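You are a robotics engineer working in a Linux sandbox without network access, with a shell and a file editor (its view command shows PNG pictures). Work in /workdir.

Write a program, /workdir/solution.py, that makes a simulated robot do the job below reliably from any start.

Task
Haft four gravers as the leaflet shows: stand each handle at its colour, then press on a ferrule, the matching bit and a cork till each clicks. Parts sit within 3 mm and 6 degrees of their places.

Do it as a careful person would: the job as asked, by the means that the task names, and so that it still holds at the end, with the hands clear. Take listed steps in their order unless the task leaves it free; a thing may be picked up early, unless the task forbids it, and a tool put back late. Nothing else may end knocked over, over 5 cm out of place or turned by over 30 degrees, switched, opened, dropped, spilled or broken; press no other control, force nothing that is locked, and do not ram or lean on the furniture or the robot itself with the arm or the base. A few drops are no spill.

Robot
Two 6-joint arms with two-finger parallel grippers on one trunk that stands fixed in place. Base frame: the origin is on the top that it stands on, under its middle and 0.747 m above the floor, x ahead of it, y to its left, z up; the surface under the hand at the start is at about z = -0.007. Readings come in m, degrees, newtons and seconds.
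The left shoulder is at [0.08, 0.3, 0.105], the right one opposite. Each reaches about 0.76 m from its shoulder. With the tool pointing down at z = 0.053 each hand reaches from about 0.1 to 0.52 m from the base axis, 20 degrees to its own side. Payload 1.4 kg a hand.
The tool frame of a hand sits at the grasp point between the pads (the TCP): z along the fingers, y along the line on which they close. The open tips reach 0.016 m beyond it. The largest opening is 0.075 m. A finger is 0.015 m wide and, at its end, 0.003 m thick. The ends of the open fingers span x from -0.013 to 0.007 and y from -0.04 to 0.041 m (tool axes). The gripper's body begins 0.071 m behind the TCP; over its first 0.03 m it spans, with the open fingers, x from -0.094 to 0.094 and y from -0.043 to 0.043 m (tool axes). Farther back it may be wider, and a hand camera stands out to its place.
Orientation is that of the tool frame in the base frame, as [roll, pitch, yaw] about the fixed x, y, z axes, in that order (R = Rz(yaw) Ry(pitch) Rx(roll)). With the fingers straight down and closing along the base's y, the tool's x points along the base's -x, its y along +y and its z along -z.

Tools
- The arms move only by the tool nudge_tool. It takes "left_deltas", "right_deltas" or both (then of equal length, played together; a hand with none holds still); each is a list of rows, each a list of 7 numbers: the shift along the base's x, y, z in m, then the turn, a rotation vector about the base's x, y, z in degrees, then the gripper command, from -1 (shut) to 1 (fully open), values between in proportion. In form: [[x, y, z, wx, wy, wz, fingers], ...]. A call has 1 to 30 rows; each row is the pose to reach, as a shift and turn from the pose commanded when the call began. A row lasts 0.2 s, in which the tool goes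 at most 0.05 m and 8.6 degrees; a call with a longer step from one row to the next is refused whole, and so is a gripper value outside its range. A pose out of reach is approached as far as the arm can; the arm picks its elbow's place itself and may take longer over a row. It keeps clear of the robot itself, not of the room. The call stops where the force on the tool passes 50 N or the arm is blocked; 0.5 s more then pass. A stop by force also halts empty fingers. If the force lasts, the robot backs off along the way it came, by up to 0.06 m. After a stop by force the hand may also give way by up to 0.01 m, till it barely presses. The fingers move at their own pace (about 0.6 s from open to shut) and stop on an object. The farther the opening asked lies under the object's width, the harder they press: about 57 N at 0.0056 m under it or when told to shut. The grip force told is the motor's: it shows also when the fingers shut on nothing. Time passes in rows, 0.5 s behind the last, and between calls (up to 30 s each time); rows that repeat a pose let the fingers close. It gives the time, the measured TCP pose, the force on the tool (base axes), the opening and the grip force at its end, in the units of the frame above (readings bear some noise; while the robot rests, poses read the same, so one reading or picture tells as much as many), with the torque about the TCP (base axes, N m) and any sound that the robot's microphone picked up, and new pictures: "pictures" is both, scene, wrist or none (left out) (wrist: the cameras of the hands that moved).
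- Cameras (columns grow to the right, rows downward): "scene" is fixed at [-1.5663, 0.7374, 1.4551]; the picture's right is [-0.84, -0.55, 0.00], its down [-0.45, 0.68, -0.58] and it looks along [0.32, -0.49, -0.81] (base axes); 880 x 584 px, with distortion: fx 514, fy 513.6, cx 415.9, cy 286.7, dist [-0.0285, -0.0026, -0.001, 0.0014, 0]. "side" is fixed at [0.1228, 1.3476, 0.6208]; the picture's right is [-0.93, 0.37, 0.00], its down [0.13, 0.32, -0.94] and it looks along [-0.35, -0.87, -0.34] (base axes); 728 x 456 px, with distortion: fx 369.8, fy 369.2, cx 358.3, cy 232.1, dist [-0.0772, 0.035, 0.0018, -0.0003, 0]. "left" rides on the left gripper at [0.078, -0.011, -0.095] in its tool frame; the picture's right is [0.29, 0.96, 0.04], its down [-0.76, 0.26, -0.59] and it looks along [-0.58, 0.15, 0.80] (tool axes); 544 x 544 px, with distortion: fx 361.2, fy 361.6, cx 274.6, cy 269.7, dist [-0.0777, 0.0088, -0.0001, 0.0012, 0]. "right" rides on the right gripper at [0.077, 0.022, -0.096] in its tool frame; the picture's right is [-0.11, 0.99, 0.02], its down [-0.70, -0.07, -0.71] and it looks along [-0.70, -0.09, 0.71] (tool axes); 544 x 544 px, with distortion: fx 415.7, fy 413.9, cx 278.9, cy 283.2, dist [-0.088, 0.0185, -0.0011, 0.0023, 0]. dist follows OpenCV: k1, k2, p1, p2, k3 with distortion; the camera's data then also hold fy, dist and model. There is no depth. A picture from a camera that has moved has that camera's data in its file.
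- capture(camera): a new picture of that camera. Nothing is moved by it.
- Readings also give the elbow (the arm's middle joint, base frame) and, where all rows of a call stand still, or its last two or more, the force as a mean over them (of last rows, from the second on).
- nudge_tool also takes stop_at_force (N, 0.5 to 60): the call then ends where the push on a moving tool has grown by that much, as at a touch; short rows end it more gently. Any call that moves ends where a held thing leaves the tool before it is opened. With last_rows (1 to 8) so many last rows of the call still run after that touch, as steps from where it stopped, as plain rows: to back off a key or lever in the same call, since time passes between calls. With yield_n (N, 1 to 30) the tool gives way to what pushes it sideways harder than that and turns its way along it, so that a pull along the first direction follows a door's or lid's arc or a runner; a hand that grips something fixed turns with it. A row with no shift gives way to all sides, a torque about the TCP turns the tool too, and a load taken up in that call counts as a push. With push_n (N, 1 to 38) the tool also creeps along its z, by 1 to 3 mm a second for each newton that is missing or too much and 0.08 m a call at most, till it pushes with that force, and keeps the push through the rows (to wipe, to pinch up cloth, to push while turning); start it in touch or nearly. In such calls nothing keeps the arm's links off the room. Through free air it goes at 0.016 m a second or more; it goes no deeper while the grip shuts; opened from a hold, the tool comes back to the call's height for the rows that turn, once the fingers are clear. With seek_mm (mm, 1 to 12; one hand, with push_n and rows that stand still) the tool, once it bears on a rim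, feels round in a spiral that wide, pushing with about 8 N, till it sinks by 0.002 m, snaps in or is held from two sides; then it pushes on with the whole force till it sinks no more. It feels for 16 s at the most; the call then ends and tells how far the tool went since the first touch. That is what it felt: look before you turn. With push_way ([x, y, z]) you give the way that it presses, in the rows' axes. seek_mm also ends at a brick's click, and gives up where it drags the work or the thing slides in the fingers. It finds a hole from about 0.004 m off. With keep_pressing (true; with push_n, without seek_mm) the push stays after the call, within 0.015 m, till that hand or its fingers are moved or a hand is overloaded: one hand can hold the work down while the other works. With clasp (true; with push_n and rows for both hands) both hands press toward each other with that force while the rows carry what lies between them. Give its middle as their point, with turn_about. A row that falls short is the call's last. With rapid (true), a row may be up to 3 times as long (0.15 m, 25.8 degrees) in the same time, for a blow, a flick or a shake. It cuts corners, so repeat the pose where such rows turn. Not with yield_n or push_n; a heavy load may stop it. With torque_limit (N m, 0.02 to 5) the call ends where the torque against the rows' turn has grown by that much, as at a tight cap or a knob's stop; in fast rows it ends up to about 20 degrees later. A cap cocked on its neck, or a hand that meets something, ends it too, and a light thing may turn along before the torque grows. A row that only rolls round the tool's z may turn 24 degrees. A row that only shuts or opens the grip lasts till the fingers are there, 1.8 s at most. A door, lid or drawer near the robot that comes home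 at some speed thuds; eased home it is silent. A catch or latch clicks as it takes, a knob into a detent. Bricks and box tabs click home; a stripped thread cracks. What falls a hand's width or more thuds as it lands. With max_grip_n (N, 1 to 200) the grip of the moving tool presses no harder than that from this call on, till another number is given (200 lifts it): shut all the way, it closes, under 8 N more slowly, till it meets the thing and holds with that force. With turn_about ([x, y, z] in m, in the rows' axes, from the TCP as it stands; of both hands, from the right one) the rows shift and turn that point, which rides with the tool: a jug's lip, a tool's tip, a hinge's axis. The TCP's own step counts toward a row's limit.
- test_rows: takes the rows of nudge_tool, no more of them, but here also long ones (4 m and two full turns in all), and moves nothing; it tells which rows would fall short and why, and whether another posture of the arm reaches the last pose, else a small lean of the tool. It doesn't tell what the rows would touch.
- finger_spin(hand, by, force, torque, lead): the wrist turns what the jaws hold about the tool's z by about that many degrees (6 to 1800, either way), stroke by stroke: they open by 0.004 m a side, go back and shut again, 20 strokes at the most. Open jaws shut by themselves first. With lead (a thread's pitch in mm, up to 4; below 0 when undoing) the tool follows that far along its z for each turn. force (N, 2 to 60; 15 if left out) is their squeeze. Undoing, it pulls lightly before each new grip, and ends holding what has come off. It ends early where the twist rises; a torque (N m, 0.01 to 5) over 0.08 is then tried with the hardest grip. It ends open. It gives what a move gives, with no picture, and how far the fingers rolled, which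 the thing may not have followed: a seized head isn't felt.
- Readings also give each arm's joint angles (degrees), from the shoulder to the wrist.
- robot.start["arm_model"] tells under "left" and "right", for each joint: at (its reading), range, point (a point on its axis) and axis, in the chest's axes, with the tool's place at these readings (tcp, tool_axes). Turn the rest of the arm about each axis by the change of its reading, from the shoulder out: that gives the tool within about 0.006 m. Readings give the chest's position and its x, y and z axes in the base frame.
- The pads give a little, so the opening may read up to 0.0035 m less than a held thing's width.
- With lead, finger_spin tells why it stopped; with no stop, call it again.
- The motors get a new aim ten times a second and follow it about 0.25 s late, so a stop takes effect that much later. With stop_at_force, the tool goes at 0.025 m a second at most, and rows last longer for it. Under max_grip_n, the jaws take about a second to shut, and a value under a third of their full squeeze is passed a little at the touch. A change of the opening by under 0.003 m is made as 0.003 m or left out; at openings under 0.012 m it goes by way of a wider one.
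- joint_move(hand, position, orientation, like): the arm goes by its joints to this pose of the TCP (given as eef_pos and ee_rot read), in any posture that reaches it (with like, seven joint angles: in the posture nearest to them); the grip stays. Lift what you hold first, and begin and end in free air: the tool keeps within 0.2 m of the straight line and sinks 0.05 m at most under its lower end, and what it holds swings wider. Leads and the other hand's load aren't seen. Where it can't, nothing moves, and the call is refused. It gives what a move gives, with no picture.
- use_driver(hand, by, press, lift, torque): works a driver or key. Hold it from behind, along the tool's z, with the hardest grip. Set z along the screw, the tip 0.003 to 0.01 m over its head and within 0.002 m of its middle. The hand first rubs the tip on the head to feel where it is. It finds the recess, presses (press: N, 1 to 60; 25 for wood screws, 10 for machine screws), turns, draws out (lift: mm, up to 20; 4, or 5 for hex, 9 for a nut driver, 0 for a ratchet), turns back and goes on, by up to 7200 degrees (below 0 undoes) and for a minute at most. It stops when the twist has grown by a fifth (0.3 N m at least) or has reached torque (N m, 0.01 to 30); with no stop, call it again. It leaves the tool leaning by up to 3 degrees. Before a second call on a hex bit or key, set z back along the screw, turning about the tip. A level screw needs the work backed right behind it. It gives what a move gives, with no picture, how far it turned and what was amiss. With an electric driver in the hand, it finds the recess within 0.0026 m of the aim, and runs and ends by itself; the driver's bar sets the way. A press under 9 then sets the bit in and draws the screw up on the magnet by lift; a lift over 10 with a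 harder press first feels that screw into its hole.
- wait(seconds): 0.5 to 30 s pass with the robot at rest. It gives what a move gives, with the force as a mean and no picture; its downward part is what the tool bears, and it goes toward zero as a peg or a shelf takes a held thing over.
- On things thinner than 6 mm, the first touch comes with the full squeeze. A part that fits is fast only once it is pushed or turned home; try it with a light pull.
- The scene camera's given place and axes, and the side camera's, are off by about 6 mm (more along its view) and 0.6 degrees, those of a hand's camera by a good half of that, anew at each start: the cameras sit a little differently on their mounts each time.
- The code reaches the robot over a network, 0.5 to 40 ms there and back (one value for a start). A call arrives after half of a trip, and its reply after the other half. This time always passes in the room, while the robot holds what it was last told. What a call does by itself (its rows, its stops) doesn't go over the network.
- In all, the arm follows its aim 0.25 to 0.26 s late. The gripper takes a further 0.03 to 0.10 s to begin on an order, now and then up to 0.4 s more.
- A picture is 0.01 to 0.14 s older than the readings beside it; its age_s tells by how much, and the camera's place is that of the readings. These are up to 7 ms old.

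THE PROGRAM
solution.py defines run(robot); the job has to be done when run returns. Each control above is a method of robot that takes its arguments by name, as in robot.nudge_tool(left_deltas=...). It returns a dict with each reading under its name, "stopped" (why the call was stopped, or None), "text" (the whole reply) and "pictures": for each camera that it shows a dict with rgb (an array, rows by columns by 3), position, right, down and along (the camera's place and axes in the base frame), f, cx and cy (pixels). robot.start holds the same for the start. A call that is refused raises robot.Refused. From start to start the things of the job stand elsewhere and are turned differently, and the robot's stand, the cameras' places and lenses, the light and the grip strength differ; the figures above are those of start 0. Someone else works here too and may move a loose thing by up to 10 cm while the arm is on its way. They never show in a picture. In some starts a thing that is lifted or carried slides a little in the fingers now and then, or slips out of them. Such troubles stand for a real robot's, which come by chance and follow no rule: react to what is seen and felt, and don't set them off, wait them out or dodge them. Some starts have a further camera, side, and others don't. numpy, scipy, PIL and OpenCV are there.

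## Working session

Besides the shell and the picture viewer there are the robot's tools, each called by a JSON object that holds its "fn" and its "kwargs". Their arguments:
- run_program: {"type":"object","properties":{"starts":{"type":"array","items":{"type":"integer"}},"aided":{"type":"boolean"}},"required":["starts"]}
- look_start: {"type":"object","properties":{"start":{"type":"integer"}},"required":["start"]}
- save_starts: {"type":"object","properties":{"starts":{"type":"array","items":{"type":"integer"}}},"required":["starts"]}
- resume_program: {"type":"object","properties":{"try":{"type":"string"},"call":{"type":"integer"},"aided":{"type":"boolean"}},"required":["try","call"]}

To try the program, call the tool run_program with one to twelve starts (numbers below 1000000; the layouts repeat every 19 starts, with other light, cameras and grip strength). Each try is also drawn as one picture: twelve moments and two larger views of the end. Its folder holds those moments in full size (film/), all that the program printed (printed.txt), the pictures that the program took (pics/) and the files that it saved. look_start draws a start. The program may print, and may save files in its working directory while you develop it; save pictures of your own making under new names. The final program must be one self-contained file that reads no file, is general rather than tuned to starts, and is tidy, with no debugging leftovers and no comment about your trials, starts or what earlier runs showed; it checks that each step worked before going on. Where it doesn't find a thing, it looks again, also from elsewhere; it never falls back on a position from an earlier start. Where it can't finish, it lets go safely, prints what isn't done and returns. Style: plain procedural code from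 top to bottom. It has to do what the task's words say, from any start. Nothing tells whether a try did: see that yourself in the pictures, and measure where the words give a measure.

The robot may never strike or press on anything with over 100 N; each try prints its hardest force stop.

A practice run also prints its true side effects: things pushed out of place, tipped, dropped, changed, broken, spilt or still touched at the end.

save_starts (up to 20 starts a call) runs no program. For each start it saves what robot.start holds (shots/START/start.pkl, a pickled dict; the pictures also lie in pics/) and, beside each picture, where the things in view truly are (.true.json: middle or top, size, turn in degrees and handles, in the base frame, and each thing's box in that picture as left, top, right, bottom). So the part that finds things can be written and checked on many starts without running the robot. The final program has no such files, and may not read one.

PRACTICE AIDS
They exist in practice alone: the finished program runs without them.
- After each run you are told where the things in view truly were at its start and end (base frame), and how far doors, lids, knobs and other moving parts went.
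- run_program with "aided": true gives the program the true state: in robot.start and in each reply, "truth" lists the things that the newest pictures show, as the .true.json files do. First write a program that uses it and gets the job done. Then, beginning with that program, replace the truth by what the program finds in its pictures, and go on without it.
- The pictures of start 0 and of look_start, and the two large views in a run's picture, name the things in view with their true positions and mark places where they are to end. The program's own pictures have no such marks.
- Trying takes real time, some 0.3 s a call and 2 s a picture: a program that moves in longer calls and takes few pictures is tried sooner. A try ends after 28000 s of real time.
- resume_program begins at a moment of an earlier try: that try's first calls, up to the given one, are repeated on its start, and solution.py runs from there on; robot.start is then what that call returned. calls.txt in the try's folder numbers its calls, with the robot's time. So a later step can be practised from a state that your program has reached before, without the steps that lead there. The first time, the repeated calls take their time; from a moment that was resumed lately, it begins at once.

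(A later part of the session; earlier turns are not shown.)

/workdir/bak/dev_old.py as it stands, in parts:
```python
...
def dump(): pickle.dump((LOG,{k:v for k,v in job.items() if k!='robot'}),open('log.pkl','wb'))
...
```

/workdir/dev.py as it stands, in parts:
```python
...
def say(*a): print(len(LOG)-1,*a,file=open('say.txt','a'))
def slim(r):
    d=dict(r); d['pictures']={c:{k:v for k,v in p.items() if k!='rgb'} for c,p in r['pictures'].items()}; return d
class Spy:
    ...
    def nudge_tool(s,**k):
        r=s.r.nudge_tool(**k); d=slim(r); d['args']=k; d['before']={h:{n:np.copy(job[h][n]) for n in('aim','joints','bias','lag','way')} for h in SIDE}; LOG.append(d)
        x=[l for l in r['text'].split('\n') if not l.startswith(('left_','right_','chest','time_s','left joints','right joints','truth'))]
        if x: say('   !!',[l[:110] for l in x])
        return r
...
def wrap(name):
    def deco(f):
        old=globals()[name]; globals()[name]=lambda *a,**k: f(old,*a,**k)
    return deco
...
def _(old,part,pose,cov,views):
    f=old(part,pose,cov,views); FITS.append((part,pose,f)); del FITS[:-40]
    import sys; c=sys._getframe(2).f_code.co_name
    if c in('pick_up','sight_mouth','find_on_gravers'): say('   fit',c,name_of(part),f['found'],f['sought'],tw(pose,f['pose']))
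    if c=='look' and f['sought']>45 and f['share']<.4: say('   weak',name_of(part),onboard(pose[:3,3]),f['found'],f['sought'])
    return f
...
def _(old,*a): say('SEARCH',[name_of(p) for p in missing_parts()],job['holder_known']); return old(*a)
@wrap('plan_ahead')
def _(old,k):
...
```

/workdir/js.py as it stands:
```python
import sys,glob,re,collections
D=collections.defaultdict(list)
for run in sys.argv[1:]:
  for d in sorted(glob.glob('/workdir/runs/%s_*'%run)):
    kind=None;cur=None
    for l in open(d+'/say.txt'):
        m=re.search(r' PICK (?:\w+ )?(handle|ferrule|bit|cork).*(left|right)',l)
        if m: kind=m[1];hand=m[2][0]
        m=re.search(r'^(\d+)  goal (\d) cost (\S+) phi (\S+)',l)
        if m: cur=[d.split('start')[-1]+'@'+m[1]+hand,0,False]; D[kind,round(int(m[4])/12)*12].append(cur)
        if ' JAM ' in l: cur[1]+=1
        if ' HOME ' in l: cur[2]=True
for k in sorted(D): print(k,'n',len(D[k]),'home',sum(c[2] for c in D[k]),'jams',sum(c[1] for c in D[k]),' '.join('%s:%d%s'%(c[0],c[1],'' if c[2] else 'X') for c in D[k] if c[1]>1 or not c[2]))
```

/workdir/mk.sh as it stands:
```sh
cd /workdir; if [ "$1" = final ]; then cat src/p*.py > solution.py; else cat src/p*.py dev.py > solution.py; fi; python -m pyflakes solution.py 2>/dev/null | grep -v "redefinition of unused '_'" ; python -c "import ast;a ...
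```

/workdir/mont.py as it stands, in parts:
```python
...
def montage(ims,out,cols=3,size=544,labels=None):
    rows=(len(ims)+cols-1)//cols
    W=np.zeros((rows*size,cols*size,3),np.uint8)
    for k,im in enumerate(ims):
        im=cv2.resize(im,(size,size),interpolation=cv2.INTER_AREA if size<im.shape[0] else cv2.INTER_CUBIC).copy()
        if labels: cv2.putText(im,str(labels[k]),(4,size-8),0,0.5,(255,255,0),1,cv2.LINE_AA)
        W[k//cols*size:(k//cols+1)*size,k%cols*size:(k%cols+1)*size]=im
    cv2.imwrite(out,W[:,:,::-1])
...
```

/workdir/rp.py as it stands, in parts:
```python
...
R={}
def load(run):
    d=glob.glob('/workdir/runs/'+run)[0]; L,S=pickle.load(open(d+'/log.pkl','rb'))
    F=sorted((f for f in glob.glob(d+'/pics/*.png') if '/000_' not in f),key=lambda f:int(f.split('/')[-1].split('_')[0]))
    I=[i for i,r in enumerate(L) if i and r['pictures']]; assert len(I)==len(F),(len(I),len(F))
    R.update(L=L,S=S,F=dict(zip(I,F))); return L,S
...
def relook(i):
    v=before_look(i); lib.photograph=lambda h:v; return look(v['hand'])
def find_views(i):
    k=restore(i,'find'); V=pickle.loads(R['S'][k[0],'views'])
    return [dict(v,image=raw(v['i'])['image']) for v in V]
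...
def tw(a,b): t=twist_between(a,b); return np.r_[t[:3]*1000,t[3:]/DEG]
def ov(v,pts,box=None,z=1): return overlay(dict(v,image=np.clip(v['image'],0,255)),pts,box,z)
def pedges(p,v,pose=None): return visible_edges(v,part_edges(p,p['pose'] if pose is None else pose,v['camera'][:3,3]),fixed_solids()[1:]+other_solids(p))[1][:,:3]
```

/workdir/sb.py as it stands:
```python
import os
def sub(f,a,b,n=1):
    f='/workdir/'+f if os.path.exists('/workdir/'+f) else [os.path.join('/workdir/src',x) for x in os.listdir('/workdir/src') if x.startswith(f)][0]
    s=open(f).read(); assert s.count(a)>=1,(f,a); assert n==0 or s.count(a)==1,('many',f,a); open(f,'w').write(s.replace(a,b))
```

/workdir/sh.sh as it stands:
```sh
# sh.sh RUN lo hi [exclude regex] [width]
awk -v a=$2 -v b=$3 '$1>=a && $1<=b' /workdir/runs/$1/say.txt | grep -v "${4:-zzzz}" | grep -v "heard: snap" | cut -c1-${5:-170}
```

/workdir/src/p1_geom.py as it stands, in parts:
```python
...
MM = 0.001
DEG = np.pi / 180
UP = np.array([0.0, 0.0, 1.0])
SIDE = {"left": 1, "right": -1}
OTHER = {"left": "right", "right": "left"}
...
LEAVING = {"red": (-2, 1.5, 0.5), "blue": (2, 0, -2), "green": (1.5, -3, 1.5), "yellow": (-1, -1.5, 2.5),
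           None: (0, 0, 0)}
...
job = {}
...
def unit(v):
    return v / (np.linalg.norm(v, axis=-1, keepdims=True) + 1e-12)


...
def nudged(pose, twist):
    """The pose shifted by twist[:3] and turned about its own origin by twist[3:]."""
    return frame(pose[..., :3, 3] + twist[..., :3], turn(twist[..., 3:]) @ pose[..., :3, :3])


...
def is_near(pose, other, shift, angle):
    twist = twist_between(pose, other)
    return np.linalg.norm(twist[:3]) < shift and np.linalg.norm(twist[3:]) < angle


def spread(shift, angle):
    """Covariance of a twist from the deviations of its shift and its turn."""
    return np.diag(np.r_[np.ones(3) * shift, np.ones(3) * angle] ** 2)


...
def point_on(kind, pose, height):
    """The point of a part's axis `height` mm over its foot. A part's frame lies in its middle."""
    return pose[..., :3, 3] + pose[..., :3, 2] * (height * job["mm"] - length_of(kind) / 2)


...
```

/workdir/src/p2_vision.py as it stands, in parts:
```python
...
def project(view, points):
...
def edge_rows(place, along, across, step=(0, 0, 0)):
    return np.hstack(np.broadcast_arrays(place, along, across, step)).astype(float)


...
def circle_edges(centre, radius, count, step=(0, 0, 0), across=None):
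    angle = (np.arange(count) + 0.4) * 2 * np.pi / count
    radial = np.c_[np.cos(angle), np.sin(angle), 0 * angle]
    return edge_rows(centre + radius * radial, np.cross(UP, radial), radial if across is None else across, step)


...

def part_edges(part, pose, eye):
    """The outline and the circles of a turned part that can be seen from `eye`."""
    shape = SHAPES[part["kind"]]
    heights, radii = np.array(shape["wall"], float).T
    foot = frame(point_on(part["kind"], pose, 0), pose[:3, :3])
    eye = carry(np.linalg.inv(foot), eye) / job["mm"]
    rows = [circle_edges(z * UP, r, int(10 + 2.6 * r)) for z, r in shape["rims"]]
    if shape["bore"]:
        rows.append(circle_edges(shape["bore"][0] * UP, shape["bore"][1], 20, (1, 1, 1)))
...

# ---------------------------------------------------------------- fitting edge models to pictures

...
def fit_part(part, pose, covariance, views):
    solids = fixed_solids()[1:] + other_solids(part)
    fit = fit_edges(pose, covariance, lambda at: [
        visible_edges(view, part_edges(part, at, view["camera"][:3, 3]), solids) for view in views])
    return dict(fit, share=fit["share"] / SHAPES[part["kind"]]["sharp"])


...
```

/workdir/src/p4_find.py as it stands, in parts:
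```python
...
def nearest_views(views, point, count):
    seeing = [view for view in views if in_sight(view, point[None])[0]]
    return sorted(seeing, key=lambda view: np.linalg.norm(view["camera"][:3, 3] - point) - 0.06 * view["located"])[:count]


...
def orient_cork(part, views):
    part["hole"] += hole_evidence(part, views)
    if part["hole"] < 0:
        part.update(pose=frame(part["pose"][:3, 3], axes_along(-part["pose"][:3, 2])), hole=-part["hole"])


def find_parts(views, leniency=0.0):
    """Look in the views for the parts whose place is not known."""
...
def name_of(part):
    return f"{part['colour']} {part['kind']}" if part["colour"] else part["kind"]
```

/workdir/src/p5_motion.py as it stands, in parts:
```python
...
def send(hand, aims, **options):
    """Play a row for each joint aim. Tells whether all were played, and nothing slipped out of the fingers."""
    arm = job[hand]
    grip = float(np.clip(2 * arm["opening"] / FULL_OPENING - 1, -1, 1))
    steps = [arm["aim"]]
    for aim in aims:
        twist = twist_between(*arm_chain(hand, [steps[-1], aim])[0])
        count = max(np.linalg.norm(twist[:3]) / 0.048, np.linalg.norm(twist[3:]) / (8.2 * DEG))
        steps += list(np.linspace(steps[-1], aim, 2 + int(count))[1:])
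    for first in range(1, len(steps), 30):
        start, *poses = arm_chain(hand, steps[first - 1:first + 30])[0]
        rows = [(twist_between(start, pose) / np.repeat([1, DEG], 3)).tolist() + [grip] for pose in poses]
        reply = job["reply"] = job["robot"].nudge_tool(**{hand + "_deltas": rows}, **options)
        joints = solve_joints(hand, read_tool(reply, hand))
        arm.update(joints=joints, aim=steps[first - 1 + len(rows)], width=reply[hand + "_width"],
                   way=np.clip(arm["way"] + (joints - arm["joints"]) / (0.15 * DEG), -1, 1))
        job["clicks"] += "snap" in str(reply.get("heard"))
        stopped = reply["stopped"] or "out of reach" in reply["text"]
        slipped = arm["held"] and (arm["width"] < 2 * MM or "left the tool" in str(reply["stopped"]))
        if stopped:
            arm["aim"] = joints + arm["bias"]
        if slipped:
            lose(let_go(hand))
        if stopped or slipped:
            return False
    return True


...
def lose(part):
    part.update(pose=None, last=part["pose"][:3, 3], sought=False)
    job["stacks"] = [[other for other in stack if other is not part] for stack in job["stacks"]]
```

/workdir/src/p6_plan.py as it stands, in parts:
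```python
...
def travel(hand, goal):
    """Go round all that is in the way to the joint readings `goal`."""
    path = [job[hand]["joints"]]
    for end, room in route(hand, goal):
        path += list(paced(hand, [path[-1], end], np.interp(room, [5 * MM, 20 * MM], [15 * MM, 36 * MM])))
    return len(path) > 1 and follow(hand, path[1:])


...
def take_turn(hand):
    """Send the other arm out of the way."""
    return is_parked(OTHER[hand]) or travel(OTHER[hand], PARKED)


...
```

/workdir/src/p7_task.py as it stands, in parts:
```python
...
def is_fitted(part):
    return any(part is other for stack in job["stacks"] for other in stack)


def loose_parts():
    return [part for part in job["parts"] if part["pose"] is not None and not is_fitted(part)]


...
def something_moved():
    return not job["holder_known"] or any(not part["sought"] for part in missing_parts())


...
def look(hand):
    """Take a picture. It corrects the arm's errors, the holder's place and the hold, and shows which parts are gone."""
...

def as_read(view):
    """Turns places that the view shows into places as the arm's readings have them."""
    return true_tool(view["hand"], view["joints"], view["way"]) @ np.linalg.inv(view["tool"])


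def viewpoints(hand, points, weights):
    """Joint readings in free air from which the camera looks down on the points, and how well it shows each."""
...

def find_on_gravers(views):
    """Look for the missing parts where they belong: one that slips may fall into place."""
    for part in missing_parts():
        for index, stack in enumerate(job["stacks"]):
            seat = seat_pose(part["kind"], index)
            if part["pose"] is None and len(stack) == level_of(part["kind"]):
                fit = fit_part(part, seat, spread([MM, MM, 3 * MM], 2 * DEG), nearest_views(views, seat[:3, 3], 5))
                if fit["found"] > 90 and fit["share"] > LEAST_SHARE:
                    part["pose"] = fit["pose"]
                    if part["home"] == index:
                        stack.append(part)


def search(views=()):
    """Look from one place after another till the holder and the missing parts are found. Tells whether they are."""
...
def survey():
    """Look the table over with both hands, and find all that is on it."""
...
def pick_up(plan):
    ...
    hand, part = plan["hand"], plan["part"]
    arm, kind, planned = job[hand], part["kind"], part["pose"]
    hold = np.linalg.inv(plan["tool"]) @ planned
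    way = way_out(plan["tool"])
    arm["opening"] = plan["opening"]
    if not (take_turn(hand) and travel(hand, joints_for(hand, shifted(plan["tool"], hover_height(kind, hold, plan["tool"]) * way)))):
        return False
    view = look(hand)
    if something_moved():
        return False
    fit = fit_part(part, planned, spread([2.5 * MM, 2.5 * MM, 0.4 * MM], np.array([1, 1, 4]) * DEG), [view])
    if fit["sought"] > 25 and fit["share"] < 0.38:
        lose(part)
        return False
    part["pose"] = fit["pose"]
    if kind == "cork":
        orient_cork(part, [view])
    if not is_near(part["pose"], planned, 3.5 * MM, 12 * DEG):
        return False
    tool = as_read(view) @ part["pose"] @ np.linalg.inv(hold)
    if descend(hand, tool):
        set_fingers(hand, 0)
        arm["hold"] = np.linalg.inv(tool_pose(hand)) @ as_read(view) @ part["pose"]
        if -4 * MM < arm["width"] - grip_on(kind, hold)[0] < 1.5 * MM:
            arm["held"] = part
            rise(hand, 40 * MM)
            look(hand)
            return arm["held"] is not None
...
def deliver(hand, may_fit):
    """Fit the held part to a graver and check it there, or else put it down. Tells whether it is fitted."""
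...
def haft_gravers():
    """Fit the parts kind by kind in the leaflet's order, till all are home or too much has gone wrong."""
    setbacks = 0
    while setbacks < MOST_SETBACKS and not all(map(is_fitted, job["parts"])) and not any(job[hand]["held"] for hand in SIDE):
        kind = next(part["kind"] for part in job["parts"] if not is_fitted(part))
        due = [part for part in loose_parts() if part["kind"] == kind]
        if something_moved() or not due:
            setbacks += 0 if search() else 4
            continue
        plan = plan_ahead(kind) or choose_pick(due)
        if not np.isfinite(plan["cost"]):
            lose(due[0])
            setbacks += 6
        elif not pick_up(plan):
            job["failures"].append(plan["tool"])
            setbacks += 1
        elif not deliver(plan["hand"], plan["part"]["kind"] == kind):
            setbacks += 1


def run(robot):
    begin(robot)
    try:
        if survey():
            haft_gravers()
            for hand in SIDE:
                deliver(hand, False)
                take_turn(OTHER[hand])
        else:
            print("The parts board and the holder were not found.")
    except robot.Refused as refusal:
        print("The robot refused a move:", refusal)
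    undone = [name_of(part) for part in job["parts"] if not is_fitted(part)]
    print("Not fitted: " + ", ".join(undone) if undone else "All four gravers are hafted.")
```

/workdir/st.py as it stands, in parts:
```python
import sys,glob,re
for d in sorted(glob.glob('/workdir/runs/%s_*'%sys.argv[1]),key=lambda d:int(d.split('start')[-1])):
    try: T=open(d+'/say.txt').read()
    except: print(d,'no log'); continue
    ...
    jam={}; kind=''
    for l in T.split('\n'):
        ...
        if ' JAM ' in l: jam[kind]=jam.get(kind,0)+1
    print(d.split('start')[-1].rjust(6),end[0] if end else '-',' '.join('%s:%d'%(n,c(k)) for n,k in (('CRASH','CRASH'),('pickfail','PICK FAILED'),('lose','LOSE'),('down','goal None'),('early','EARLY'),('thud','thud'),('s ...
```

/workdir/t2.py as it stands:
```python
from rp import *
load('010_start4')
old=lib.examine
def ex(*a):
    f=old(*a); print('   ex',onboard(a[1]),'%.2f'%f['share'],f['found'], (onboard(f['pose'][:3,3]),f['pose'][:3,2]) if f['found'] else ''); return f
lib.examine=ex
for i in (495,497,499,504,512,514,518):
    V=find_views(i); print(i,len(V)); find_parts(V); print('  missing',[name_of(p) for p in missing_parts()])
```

```bash
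cd /workdir && cat > t3.py <<'E'
from rp import *
load('010_start4')
V=find_views(504); find_parts(V)
p=[p for p in job['parts'] if name_of(p)=='red bit'][0]
ims=[]
for v in nearest_views(V,p['pose'][:3,3],3):
    e=pedges(p,v); ims.append(ov(v,e,'auto'))
for v in nearest_views(V,p['pose'][:3,3],3):
    e=pedges(p,v); u=project(v,e); ims.append(ov(v,e[[u[:,0].argmin(),u[:,0].argmax(),u[:,1].argmin(),u[:,1].argmax()]],'auto'))
montage(ims,'v/m.png',3,400,list(range(6)))
E
python t3.py
```

```text
(no output)
```

View /workdir/v/m.png

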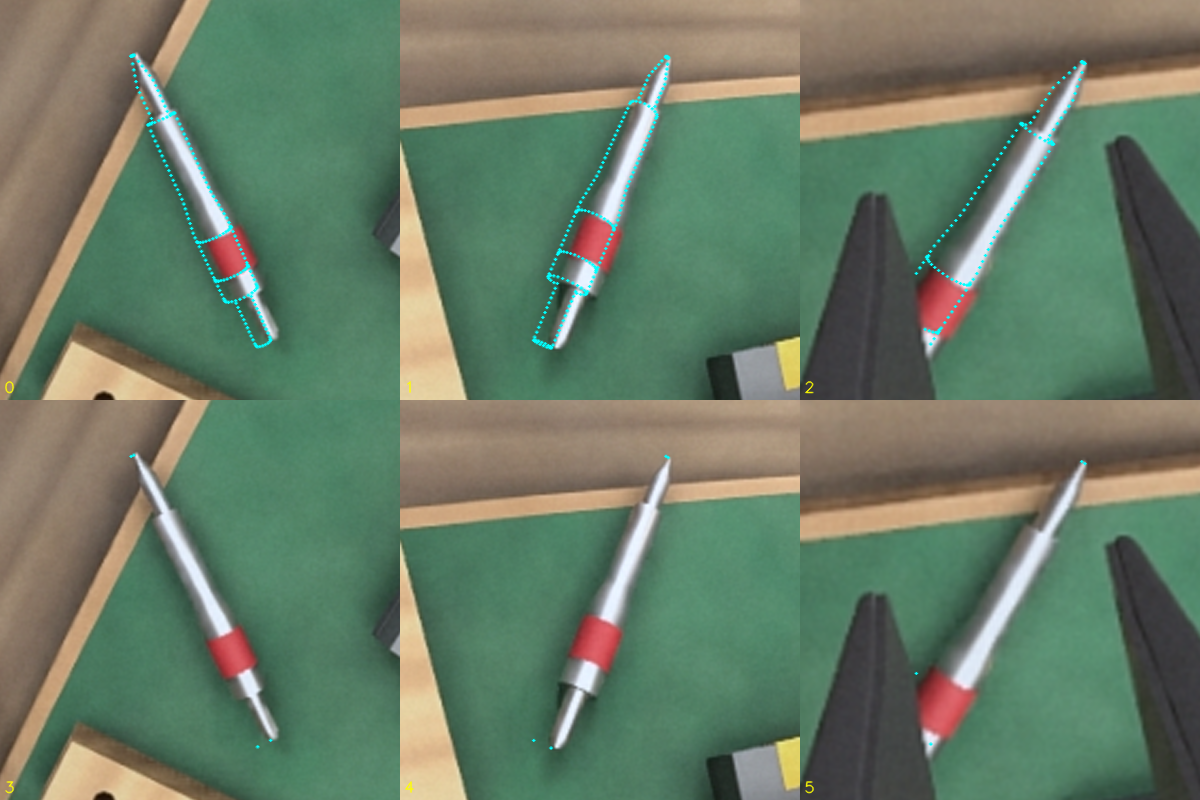

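```bash
cd /workdir && cat > t3.py <<'E'
from rp import *
load('010_start4')
V=find_views(504); find_parts(V)
p=[p for p in job['parts'] if name_of(p)=='red bit'][0]
W=nearest_views(V,p['pose'][:3,3],5)
print([v['located'] for v in W])
rng=np.random.default_rng(1); res=[]
for k in range(30):
    P=nudged(p['pose'],rng.normal(0,[.001,.001,.0005,.02,.02,.04]))
    f=fit_part(p,P,spread(1*MM,2*DEG),W); f=fit_part(p,f['pose'],spread(1*MM,2*DEG),W); res.append(f)
res.sort(key=lambda f:-f['share'])
for f in res[::4]: print('%.2f'%f['share'],tw(p['pose'],f['pose']))
p['pose']=res[0]['pose']
ims=[]
for v in W[:3]:
    e=pedges(p,v); ims.append(ov(v,e,'auto'))
montage(ims,'v/m.png',3,400,list(range(6)))
E
python t3.py
```

```text
[True, True, True, True, True]
0.62 [-0.   -0.    0.   -0.17  0.34  0.06]
0.62 [-0.01 -0.    0.    0.05  0.01  0.02]
0.61 [-0.01 -0.01  0.03  0.88 -0.76  0.1 ]
0.61 [-0.01 -0.01  0.01  0.65 -0.56  0.08]
0.61 [-0.02 -0.01  0.03  0.24 -0.08  0.08]
0.61 [-0.01 -0.01  0.03 -0.83  1.11  0.06]
0.61 [-0.01 -0.    0.02 -0.83  0.97  0.  ]
0.61 [-0.02 -0.01  0.02  0.6  -0.66  0.01]
```

View /workdir/v/m.png

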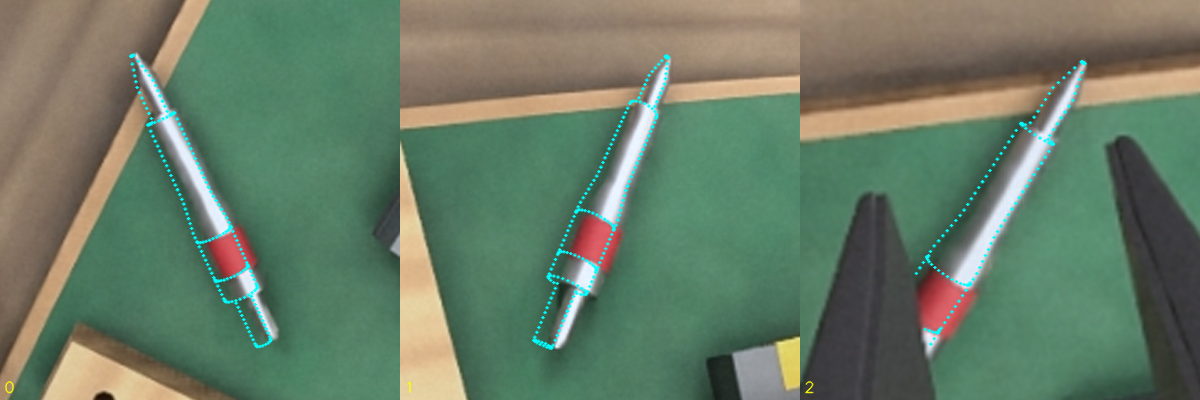

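```bash
cd /workdir && cp -r src bak/src_e && cat > e1.py <<'E'
from sb import sub
sub('p2','''    if shape["band"]:
        for z, way in zip(shape["band"], (-UP, UP)):
            r = np.interp(z, heights, radii)
            rows.append(circle_edges(z * UP, r, int(16 + 2.6 * r), LEAVING[part["colour"]], way))
    z = np.arange(0.9, heights[-1] - 0.5, 1.5)
''','''    for z, way in zip(shape["band"] or (), (-UP, UP)):
        r = np.interp(z, heights, radii)
        rows.append(circle_edges(z * UP, r, int(16 + 2.6 * r), LEAVING[part["colour"]], way))
    low, high = shape["band"] or (0, 0)
    z = np.r_[np.arange(0.9, heights[-1] - 0.5, 1.5), np.arange(low + 0.3, high, 0.5) if part["kind"] == "bit" else []]
''')
sub('p2','''        rows.append(edge_rows(r * radial + z * UP, unit(slope * radial + UP), radial))
''','''        steps = ((low < z) & (z < high)) * LEAVING[part["colour"]]
        rows.append(edge_rows(r * radial + z * UP, unit(slope * radial + UP), radial, steps))
''')
E
python e1.py; python t3.py; python t2.py | grep -v " 0.[0-3]. "
```

```text
[True, True, True, True, True]
0.65 [-0.15 -0.05  0.18  1.2  -0.39  0.56]
0.64 [-0.11 -0.04  0.13  0.28  0.33  0.39]
0.64 [-0.19 -0.1   0.19  1.32 -0.48  0.78]
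0.64 [-0.14 -0.06  0.14 -0.45  1.1   0.44]
0.63 [-0.19 -0.1   0.19 -0.13  0.97  0.67]
0.63 [-0.22 -0.13  0.21 -0.35  1.37  0.83]
0.62 [ 0.32  0.06 -0.24  0.25 -1.72 -1.09]
0.60 [-0.25 -0.17  0.21  0.14  0.89  1.02]
495 2
   ex [ -65 -130   -8] 0.66 293 (array([ -76, -123,    6]), array([-0.67,  0.74,  0.01]))
  missing []
497 3
   ex [ -65 -130   -8] 0.63 410 (array([ -75, -123,    5]), array([-0.66,  0.74, -0.1 ]))
  missing []
499 4
   ex [ -63 -130   -8] 0.62 508 (array([ -76, -123,    6]), array([-0.69,  0.72, -0.03]))
  missing []
504 6
   ex [ -65 -130   -8] 0.65 650 (array([ -76, -123,    6]), array([-0.69,  0.73, -0.04]))
  missing []
512 2
   ex [ -65 -130   -8] 0.69 304 (array([ -75, -122,    7]), array([-0.63,  0.77, -0.  ]))
  missing []
514 3
   ex [ -65 -130   -8] 0.68 449 (array([ -76, -124,    6]), array([-0.72,  0.68, -0.09]))
  missing []
518 5
   ex [ -65 -130   -8] 0.68 747 (array([ -76, -124,    7]), array([-0.73,  0.68, -0.04]))
  missing []
```

View /workdir/v/m.png

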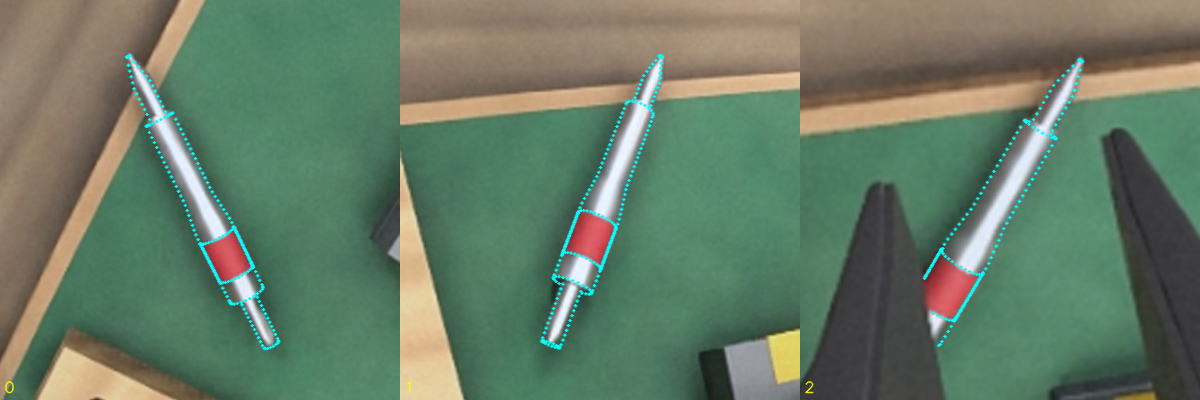

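```bash
cd /workdir && nproc && cat > t4.py <<'E'
from rp import *
import re,multiprocessing as mp
new=lib.part_edges
G=dict(lib.__dict__); src=open('bak/src_e/p2_vision.py').read(); exec(src[src.index('def part_edges'):src.index('# ---------------------------------------------------------------- fitting edge')],G); old=G['part_edges']
def one(d):
    L,S=load(d); out=[]
    for (i,tag) in sorted(S):
        if tag!='look' or i+1 not in R['F']: continue
        res=[]
        for f in (old,new):
            lib.part_edges=f; F=[]; fp=fit_part
            def spy(p,pose,c,V):
                r=fp(p,pose,c,V); F.append((name_of(p),any(job[h]['held'] is p for h in SIDE),is_fitted(p),r['share'],r['sought'],point_on(p['kind'],r['pose'],0 if any(job[h]['held'] is p for h in SIDE) else 60))); return r
            lib.fit_part=spy; relook(i+1); lib.fit_part=fp
            D={}
            for x in F:
                if ' ' in x[0]: D.setdefault(x[0],x)
            res.append(D)
        for n in res[0]:
            if n in res[1] and res[0][n][4]>45: a,b=res[0][n],res[1][n]; out.append((d,i+1,n,'held' if a[1] else 'fitted' if a[2] else 'loose',a[3],b[3],np.linalg.norm(a[5]-b[5])*1000))
    return out
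with mp.Pool(4) as P: O=sum(P.map(one,['010_start%d'%k for k in range(1,10)]),[])
pickle.dump(O,open('/tmp/o.pkl','wb'))
for kind in ('handle','bit'):
    for st in ('loose','held','fitted'):
        A=np.array([o[4:] for o in O if kind in o[2] and o[3]==st]); print(kind,st,len(A),'old',np.percentile(A[:,0],[0,2,10,50]),'new',np.percentile(A[:,1],[0,2,10,50]),'shift',np.percentile(A[:,2],[50,90,100]))
E
time python t4.py
```

```text
2
handle loose 160 old [0.66 0.71 0.76 0.84] new [0.65 0.7  0.75 0.83] shift [0.03 0.09 0.54]
handle held 111 old [0.43 0.51 0.66 0.79] new [0.44 0.51 0.65 0.79] shift [0.   0.01 0.68]
handle fitted 636 old [0.59 0.66 0.71 0.78] new [0.52 0.64 0.69 0.77] shift [0.02 0.13 1.87]
bit loose 836 old [0.2  0.74 0.85 0.97] new [0.12 0.71 0.87 0.98] shift [0.12 0.36 1.64]
bit held 125 old [0.66 0.68 0.73 0.86] new [0.64 0.67 0.75 0.89] shift [0.1  0.21 0.62]
bit fitted 439 old [0.51 0.7  0.85 0.97] new [0.29 0.53 0.74 0.94] shift [0.19 0.74 5.95]
real	4m21.222s
user	8m37.807s
sys	0m0.879s
```

```bash
cd /workdir && cat > e1.py <<'E'
from sb import sub
sub('p2','''    low, high = shape["band"] or (0, 0)
    z = np.r_[np.arange(0.9, heights[-1] - 0.5, 1.5), np.arange(low + 0.3, high, 0.5) if part["kind"] == "bit" else []]
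''','''    # The shine on a lying bit makes false edges, so the outline of its band counts more.
    low, high = shape["band"] if part["kind"] == "bit" and pose[2, 2] < 0.9 else (0, 0)
    z = np.r_[np.arange(0.9, heights[-1] - 0.5, 1.5), np.arange(low + 0.3, high, 0.5)]
''')
E
python e1.py; python t2.py | grep -v " 0.[0-3]. " | head -4; grep -h "found cork" runs/010_*/say.txt | awk '{print $NF}' | sort -n | tr '\n' ' '; echo; grep -c . runs/010_*/say.txt | head -0; python js.py 010 009
```

```text
495 2
   ex [ -65 -130   -8] 0.66 293 (array([ -76, -123,    6]), array([-0.67,  0.74,  0.01]))
  missing []
497 3
0.0 0.0 0.0 0.0 0.0 0.0 0.0 0.1 0.1 0.1 0.2 0.2 0.2 0.3 0.3 0.4 0.4 0.4 0.5 0.5 0.5 0.6 0.6 0.9 1.0 1.0 1.1 1.1 1.2 1.3 1.4 1.5 1.8 1.8 2.1 2.4 2.5 2.5 2.6 2.9 3.0 3.0 3.1 3.3 3.4 
('bit', -48) n 1 home 1 jams 0 
('bit', -36) n 1 home 1 jams 0 
('bit', -12) n 1 home 1 jams 0 
('bit', 12) n 12 home 12 jams 2 
('bit', 24) n 13 home 13 jams 0 
('bit', 36) n 7 home 7 jams 0 
('bit', 48) n 4 home 4 jams 5 1@333l:4
('bit', 60) n 2 home 1 jams 9 6@315l:6X 6@373l:3
('cork', -72) n 1 home 1 jams 0 
('cork', -60) n 7 home 7 jams 0 
('cork', -48) n 15 home 15 jams 1 
('cork', 12) n 1 home 1 jams 0 
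('cork', 24) n 8 home 8 jams 2 4@572l:2
('cork', 60) n 1 home 1 jams 0 
('cork', 72) n 8 home 5 jams 18 4@693r:6X 4@738r:6X 4@792r:6X
('cork', 84) n 2 home 2 jams 0 
('ferrule', 0) n 2 home 1 jams 6 3@297r:6X
('ferrule', 12) n 32 home 31 jams 26 1@238l:2 2@196l:4 2@265l:2 6@172l:2 7@145l:3 8@151l:2 9@216l:2 0@220l:4X
('ferrule', 24) n 7 home 7 jams 4 6@256l:2
('ferrule', 36) n 2 home 1 jams 5 7@272l:5X
('handle', -48) n 1 home 1 jams 0 
('handle', 0) n 1 home 1 jams 0 
('handle', 12) n 27 home 27 jams 0 
('handle', 24) n 9 home 9 jams 2 3@126l:2
('handle', 36) n 2 home 2 jams 0 
```

```bash
cd /workdir && python - <<'E'
import glob,re
for d in sorted(glob.glob('runs/010_*')):
    out=[];kind=None;ev=None
    for l in open(d+'/say.txt'):
        m=re.search(r' PICK (?:\w+ )?(handle|ferrule|bit|cork)',l)
        if m: kind=m[1]
        if kind=='cork':
            if '  hold ' in l: ev=l.split()[-1]
            m=re.search(r'goal (\S+) cost \S+ phi (\S+)',l)
            if m: out.append('|%s %s'%(m[2],'down' if m[1]=='None' else ''))
            if ' HOME ' in l: out.append('H'+ev)
            if ' JAM ' in l: out.append('j'+ev)
    print(d[-2:],*out)
E
sh sh.sh 010_start4 670 712 "look\|fit sight" 150; sh sh.sh 010_start4 835 880 "look\|fit sight\|hold" 130
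```

```text
t1 |108 down |-60  H14.9 |-48  H19.5 |-49  j18.2 H28.1 |71  H0.0
t2 |27  H6.2 |71  H0.5 |-60  H15.9 |-48  H19.1
t3 |13  H7.4 |-49  H20.8 |-47  H17.7 |8 down |59  H0.0
t4 |27  j6.8 j7.5 H8.3 |27  H6.3 |-49  H22.4 |112 down |72  j0.0 j0.0 j0.0 j0.0 j0.0 j0.0 |74  j0.0 j0.0 j0.0 j0.0 j0.0 j0.0 |74  j0.0 j0.0 j0.0 j0.0 j0.0 j0.0 |74 down |-49  H25.7
t5 |27  H5.6 |23  H6.0 |72  H0.5 |-61  H14.0
t6 |26  H8.0 |24  H3.9 |-56  H15.6 |71 down |71  H0.0
t7 |-47  H22.1 |-47  H21.8 |-59  H13.0 |-59  H13.9
t8 |-48  H21.5 |83  H5.8 |83  H6.7 |120 down |71  H0.0
t9 |-46  H20.7 |-49  H19.2 |-48  H19.0 |62 down |-44  H19.7
670    hold ['29/50', '36/49'] [-0.6 -0.2 -0.5  0.1  4.8  0.3] 13.9
670  picked 0.015 [-2.5  0.1 -0.9 -0.3  4.4  0.6]
670  goal None cost 9.3 phi 112 z(89,22) y-0.0
678 LOSE cork [ -69 -121    9]
679 SEARCH ['cork'] True
684   found cork [ -69 -120    8] [206. -46.  16.] [-0.   1.   0.1] 0.0
684  find 2 views 1s missing []
684 PICK cork [ -69 -120    8] right cost 6.0 phi 72 z(-89,15) y0.0 [15.8 14.1] t 1819.8 plan 1s
686    fit pick_up cork 64 78 [ 0.1 -0.2 -0.  -0.1 -0.   0.1]
693    hold ['44/51', '50/51'] [-0.1 -0.4 -0.   0.   0.7 -0.1] 0.0
693  picked 0.0144 [ 0.1 -0.  -0.2  0.1  0.3 -0. ]
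693  goal 2 cost 5.0 phi 72 z(0,72) y0.0
695    hold ['32/51', '37/51'] [-0.1  0.  -0.  -0.   0.5  0. ] 0.0
697    hold ['36/51', '42/50'] [-0.  -0.   0.   0.   0.3 -0. ] 0.0
701  JAM tilt [0.3 0.3] trim:(-0.1 -0.5 3.6|-0) low:(0.0 -0.6 0.6|1) 1:(1.1 2.4 0.3|2) 0:(1.3 -1.7 0.7|-0)
704    hold ['35/51', '42/50'] [-1.3  0.   2.3  0.   0.9 -0. ] 0.0
710  JAM tilt [0.9 0. ] trim:(-0.2 -0.3 3.0|-0) low:(0.2 0.1 1.1|1) 1:(1.5 4.0 1.0|3) 0:(1.2 -0.1 1.1|0)
712    hold ['42/50', '42/50'] [-0.  -0.   0.   0.  -0.1 -0. ] 0.0
839  JAM tilt [-0.1 -0.1] trim:(-0.3 -0.6 5.2|0) low:(0.7 1.8 1.0|2) 1:(1.3 2.9 1.0|3) 0:(0.8 1.7 2.5|0)
848  JAM tilt [0.1 0.2] trim:(-0.5 -0.3 5.4|-0) low:(0.8 1.8 1.0|0) 1:(1.1 2.9 1.0|3) 0:(0.6 2.0 1.9|1)
849  goal None cost 10.5 phi 74 z(-0,16) y0.0
856 LOSE cork [ -69 -122    8]
857 SEARCH ['cork'] True
862   found cork [ -69 -122    7] [206. -49.  15.] [ 1. -0. -0.] 0.0
862  find 2 views 1s missing []
862 PICK cork [ -69 -122    7] right cost 10.5 phi 120 z(-1,28) y0.0 [15.8  8.7] t 2071.8 plan 11s
865    fit pick_up cork 67 77 [ 1.1 -0.2 -0.   0.   0.4 -0.1]
865  PICK FAILED 0.0276 
865 PICK cork [ -68 -122    7] right cost 7.2 phi -48 z(-1,40) y0.0 [15.8  7.8] t 2092.2 plan 1s
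867    fit pick_up cork 64 77 [ 0.6  0.1  0.1  0.   0.5 -0. ]
874  picked 0.0144 [-0.3 -0.  -0.5 -0.5 -1.2  0.6]
874  goal 2 cost 3.9 phi -49 z(-14,49) y0.0
```

```bash
cd /workdir && cat > e1.py <<'E'
from sb import sub
sub('p7','''    if something_moved():
        return False
    fit = fit_part(part, planned, spread([2.5 * MM, 2.5 * MM, 0.4 * MM], np.array([1, 1, 4]) * DEG), [view])
    if fit["sought"] > 25 and fit["share"] < 0.38:
        lose(part)
        return False
    part["pose"] = fit["pose"]
    if kind == "cork":
        orient_cork(part, [view])
    if not is_near(part["pose"], planned, 3.5 * MM, 12 * DEG):
        return False
''','''    if something_moved() or not measure_loose(part, view) or not is_near(part["pose"], planned, 3.5 * MM, 12 * DEG):
        return False
''')
sub('p7','''def as_read(view):''','''def measure_loose(part, view):
    """Refine a loose part's place by the view. Tells whether it is still there."""
    fit = fit_part(part, part["pose"], spread([2.5 * MM, 2.5 * MM, 0.4 * MM], np.array([1, 1, 4]) * DEG), [view])
    if fit["sought"] > 25 and fit["share"] < 0.38:
        lose(part)
        return False
    part["pose"] = fit["pose"]
    if part["kind"] == "cork":
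        orient_cork(part, [view])
    return True


def as_read(view):''')
sub('p7','''def find_on_gravers(views):''','''def find_hole(cork):
    """Look at a cork's ends till it is plain which one has the hole."""
    for _ in range(3):
        if cork["pose"] is None or cork["hole"] > 0.5 or something_moved():
            return
        ends = point_on("cork", cork["pose"], np.array([[-1.5], [24.7]]))
        choices = [(shown.max() * (unit(eye - ends.mean(0)) @ cork["pose"][:3, 2]) ** 2, hand, joints)
                   for side in SIDE for hand, joints, eye, shown in viewpoints(side, ends, np.ones(2))]
        if choices:
            _, hand, joints = max(choices, key=lambda choice: choice[0])
            if take_turn(hand) and travel(hand, joints):
                view = look(hand)
                if cork["pose"] is not None:
                    measure_loose(cork, view)


def find_on_gravers(views):''')
sub('p7','''        due = [part for part in loose_parts() if part["kind"] == kind]
''','''        for cork in loose_parts() if kind == "cork" else []:
            find_hole(cork)
        due = [part for part in loose_parts() if part["kind"] == kind]
''')
sub('dev.py',"c in('pick_up',","c in('measure_loose',")
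sub('dev.py',"@wrap('plan_ahead')","""@wrap('find_hole')
def _(old,c):
    b=c['hole']; P=c['pose']; old(c)
    if b!=c['hole']: say('HOLE %.1f -> %.1f'%(b,c['hole']),'lost' if c['pose'] is None else 'flipped' if c['pose'][:3,2]@P[:3,2]<0 else '')
@wrap('plan_ahead')""")
E
python e1.py; sh sh.sh 010_start6 305 400 "zzz" 165
```

```text
305   look l b 126/178 h 32/32 res [-0.3 -0.1  0. ] H [-0.2 -0.1  0.1] 
305 PICK red bit [  26 -192   49] left cost 5.4 phi 60 z(-105,60) y-0.0 [ 8.7 16.4] t 493.5 plan 6s
307   look l b 0/0 h 0/0 res [0. 0. 0.] H [0. 0. 0.] 
307    fit pick_up red bit 70 118 [-3.9  0.5  0.3  0.   0.   0. ]
307  PICK FAILED 0.021 
307 PICK red bit [  23 -191   49] left cost 5.4 phi 60 z(-60,60) y0.0 [ 8.7 14.9] t 504.6 plan 2s
309   look l b 5/21 h 0/0 res [ 0.  0. -0.] H [0. 0. 0.] 
309    fit pick_up red bit 82 119 [ 1.8  2.9 -0.2  0.  -0.2  0. ]
315    hold ['96/148', '105/149'] [-0.4  0.2 -0.1 -0.1 -0.2  0.2] 
315   look l b 21/49 h 0/0 res [ 0.  0. -0.] H [0. 0. 0.] 
315  picked 0.0077 [-0.  -0.2 -0.4  0.  -0.9  0.1]
315  goal 0 cost 4.8 phi 59 z(-105,59) y-0.0
317    hold ['98/148', '116/148'] [-0.1 -0.  -0.   0.  -0.2 -0. ] 
317   look l b 107/157 h 26/30 res [0.4 0.  0.4] H [0. 0. 0.] 
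317    fit sight_mouth red handle 0 0 [0. 0. 0. 0. 0. 0.]
319    hold ['110/147', '116/148'] [-0.5  0.  -0.  -0.   0.1  0. ] 
319   look l b 112/159 h 24/27 res [ 0.2  0.  -0. ] H [0. 0. 0.] 
319    fit sight_mouth red handle 31 50 [ 0.7 -0.1  0.  -0.   0.2 -0. ]
327  JAM tilt [-0.4  0.1] trim:(0.5 -0.2 8.4|-1) low:(0.5 -1.4 -0.5|1) 1:(0.9 -4.1 -0.0|3) 0:(-1.0 -3.6 0.9|0)
329    hold ['104/147', '121/150'] [-0.1  0.   0.   0.   0.3 -0. ] 
329   look l b 113/160 h 27/28 res [ 0.2  0.  -0. ] H [0. 0. 0.] 
329    fit sight_mouth red handle 25 50 [ 0.8 -0.1 -0.  -0.   0.2 -0. ]
338  JAM tilt [ 0.  -0.5] trim:(0.3 0.1 8.8|0) low:(0.5 -0.2 -0.1|2) 1:(1.2 -1.6 -0.1|3) 0:(-0.8 -1.5 0.5|-0)
340    hold ['113/147', '114/147'] [-0.   0.   0.   0.   0.4 -0. ] 
340   look l b 109/155 h 25/26 res [ 0.1  0.  -0. ] H [0. 0. 0.] 
340    fit sight_mouth red handle 21 37 [ 0.7  0.1 -0.  -0.1  0.1 -0. ]
344  JAM tilt [ 0.1 -0.4] trim:(0.4 0.1 6.6|-0) low:(0.7 -0.6 -0.2|1) 1:(2.5 -2.7 -0.3|4) 0:(-0.4 -1.8 1.4|0)
346    hold ['110/147', '113/148'] [-0.  -0.   0.   0.   0.2 -0. ] 
346   look l b 109/156 h 26/27 res [ 0.   0.  -0.3] H [0. 0. 0.] 
346    fit sight_mouth red handle 11 33 [ 0.5  0.  -0.  -0.   0.1 -0. ]
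352  JAM tilt [ 0.  -0.4] trim:(0.1 -0.1 6.6|-0) low:(-0.1 -2.4 -0.7|2) 1:(0.2 -3.4 -0.6|4) 0:(0.5 -3.0 0.4|-0)
355    hold ['110/147', '119/148'] [-0.  -0.   0.1  0.   0.1 -0. ] 
355   look l b 111/156 h 23/24 res [ 0.1  0.  -0. ] H [0. 0. 0.] 
355    fit sight_mouth red handle 14 31 [ 0.5  0.1 -0.  -0.   0.1 -0. ]
361  JAM tilt [-0.2 -0.3] trim:(0.0 -0.1 5.2|-1) low:(0.8 -3.0 -0.2|2) 1:(1.1 -3.4 -0.2|4) 0:(0.3 -3.5 0.4|0)
365    hold ['100/147', '99/148'] [-0.  -0.   0.1  0.   0.1 -0. ] 
365   look l b 109/154 h 23/24 res [-0.3  0.   0.1] H [0. 0. 0.] 
365    fit sight_mouth red handle 22 47 [ 0.1 -0.3  0.   0.1  0.   0. ]
372  JAM tilt [-0.1  0. ] trim:(0.6 -0.0 4.9|0) low:(1.9 -1.3 -0.1|2) 1:(1.7 -3.6 -0.1|5) 0:(0.9 -3.3 0.6|-0)
373  goal 0 cost 5.0 phi 60 z(15,60) y0.0
375    hold ['112/147', '117/148'] [ 0.1  0.1 -0.  -0.  -0.2  0.1] 
375   look l b 14/14 h 0/0 res [ 0.  0. -0.] H [0. 0. 0.] 
375    fit sight_mouth red handle 0 0 [0. 0. 0. 0. 0. 0.]
378    hold ['113/147', '120/148'] [ 0.   0.   0.  -0.  -0.1  0. ] 
378   look l b 29/29 h 0/0 res [0. 0. 0.] H [0. 0. 0.] 
378    fit sight_mouth red handle 26 52 [ 0.1  0.   0.4 -0.  -0.  -0. ]
389  JAM tilt [ 0.1 -0. ] trim:(-0.4 -2.6 3.9|-0) low:(0.7 -2.1 -0.1|2) 1:(1.3 -1.4 -0.0|4) 0:(0.3 -1.6 0.3|-1)
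393    hold ['115/147', '115/148'] [ 0.  -0.   0.   0.   0.2 -0. ] 
393   look l b 23/23 h 0/0 res [ 0. -0.  0.] H [0. 0. 0.] 
393    fit sight_mouth red handle 32 50 [ 0.2  0.4  0.4 -0.  -0.   0. ]
```

```bash
cd /workdir && cat > e1.py <<'E'
from sb import sub
sub('p5','''        reply = job["reply"] = job["robot"].nudge_tool(**{hand + "_deltas": rows}, **options)
''','''        try:
            reply = job["reply"] = job["robot"].nudge_tool(**{hand + "_deltas": rows}, **options)
        except job["robot"].Refused:
            return False
''')
s=open('src/p7_task.py').read()
a=s.index('    try:\n        if survey():'); b=s.index('    undone = ')
s=s[:a]+'''    if survey():
        haft_gravers()
        for hand in SIDE:
            deliver(hand, False)
            take_turn(OTHER[hand])
    else:
        print("The parts board and the holder were not found.")
'''+s[b:]
open('src/p7_task.py','w').write(s)
sub('dev.py',"        r=s.r.nudge_tool(**k); d=slim(r)","        try: r=s.r.nudge_tool(**k)\n        except s.Refused as e: say('REFUSED',e); raise\n        d=slim(r)")
sub('st.py',"('CRASH','CRASH'),","('CRASH','CRASH'),('REFUSED','REFUSED'),('hole','HOLE'),")
E
python e1.py; sh mk.sh
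```

```text
1918 solution.py
```

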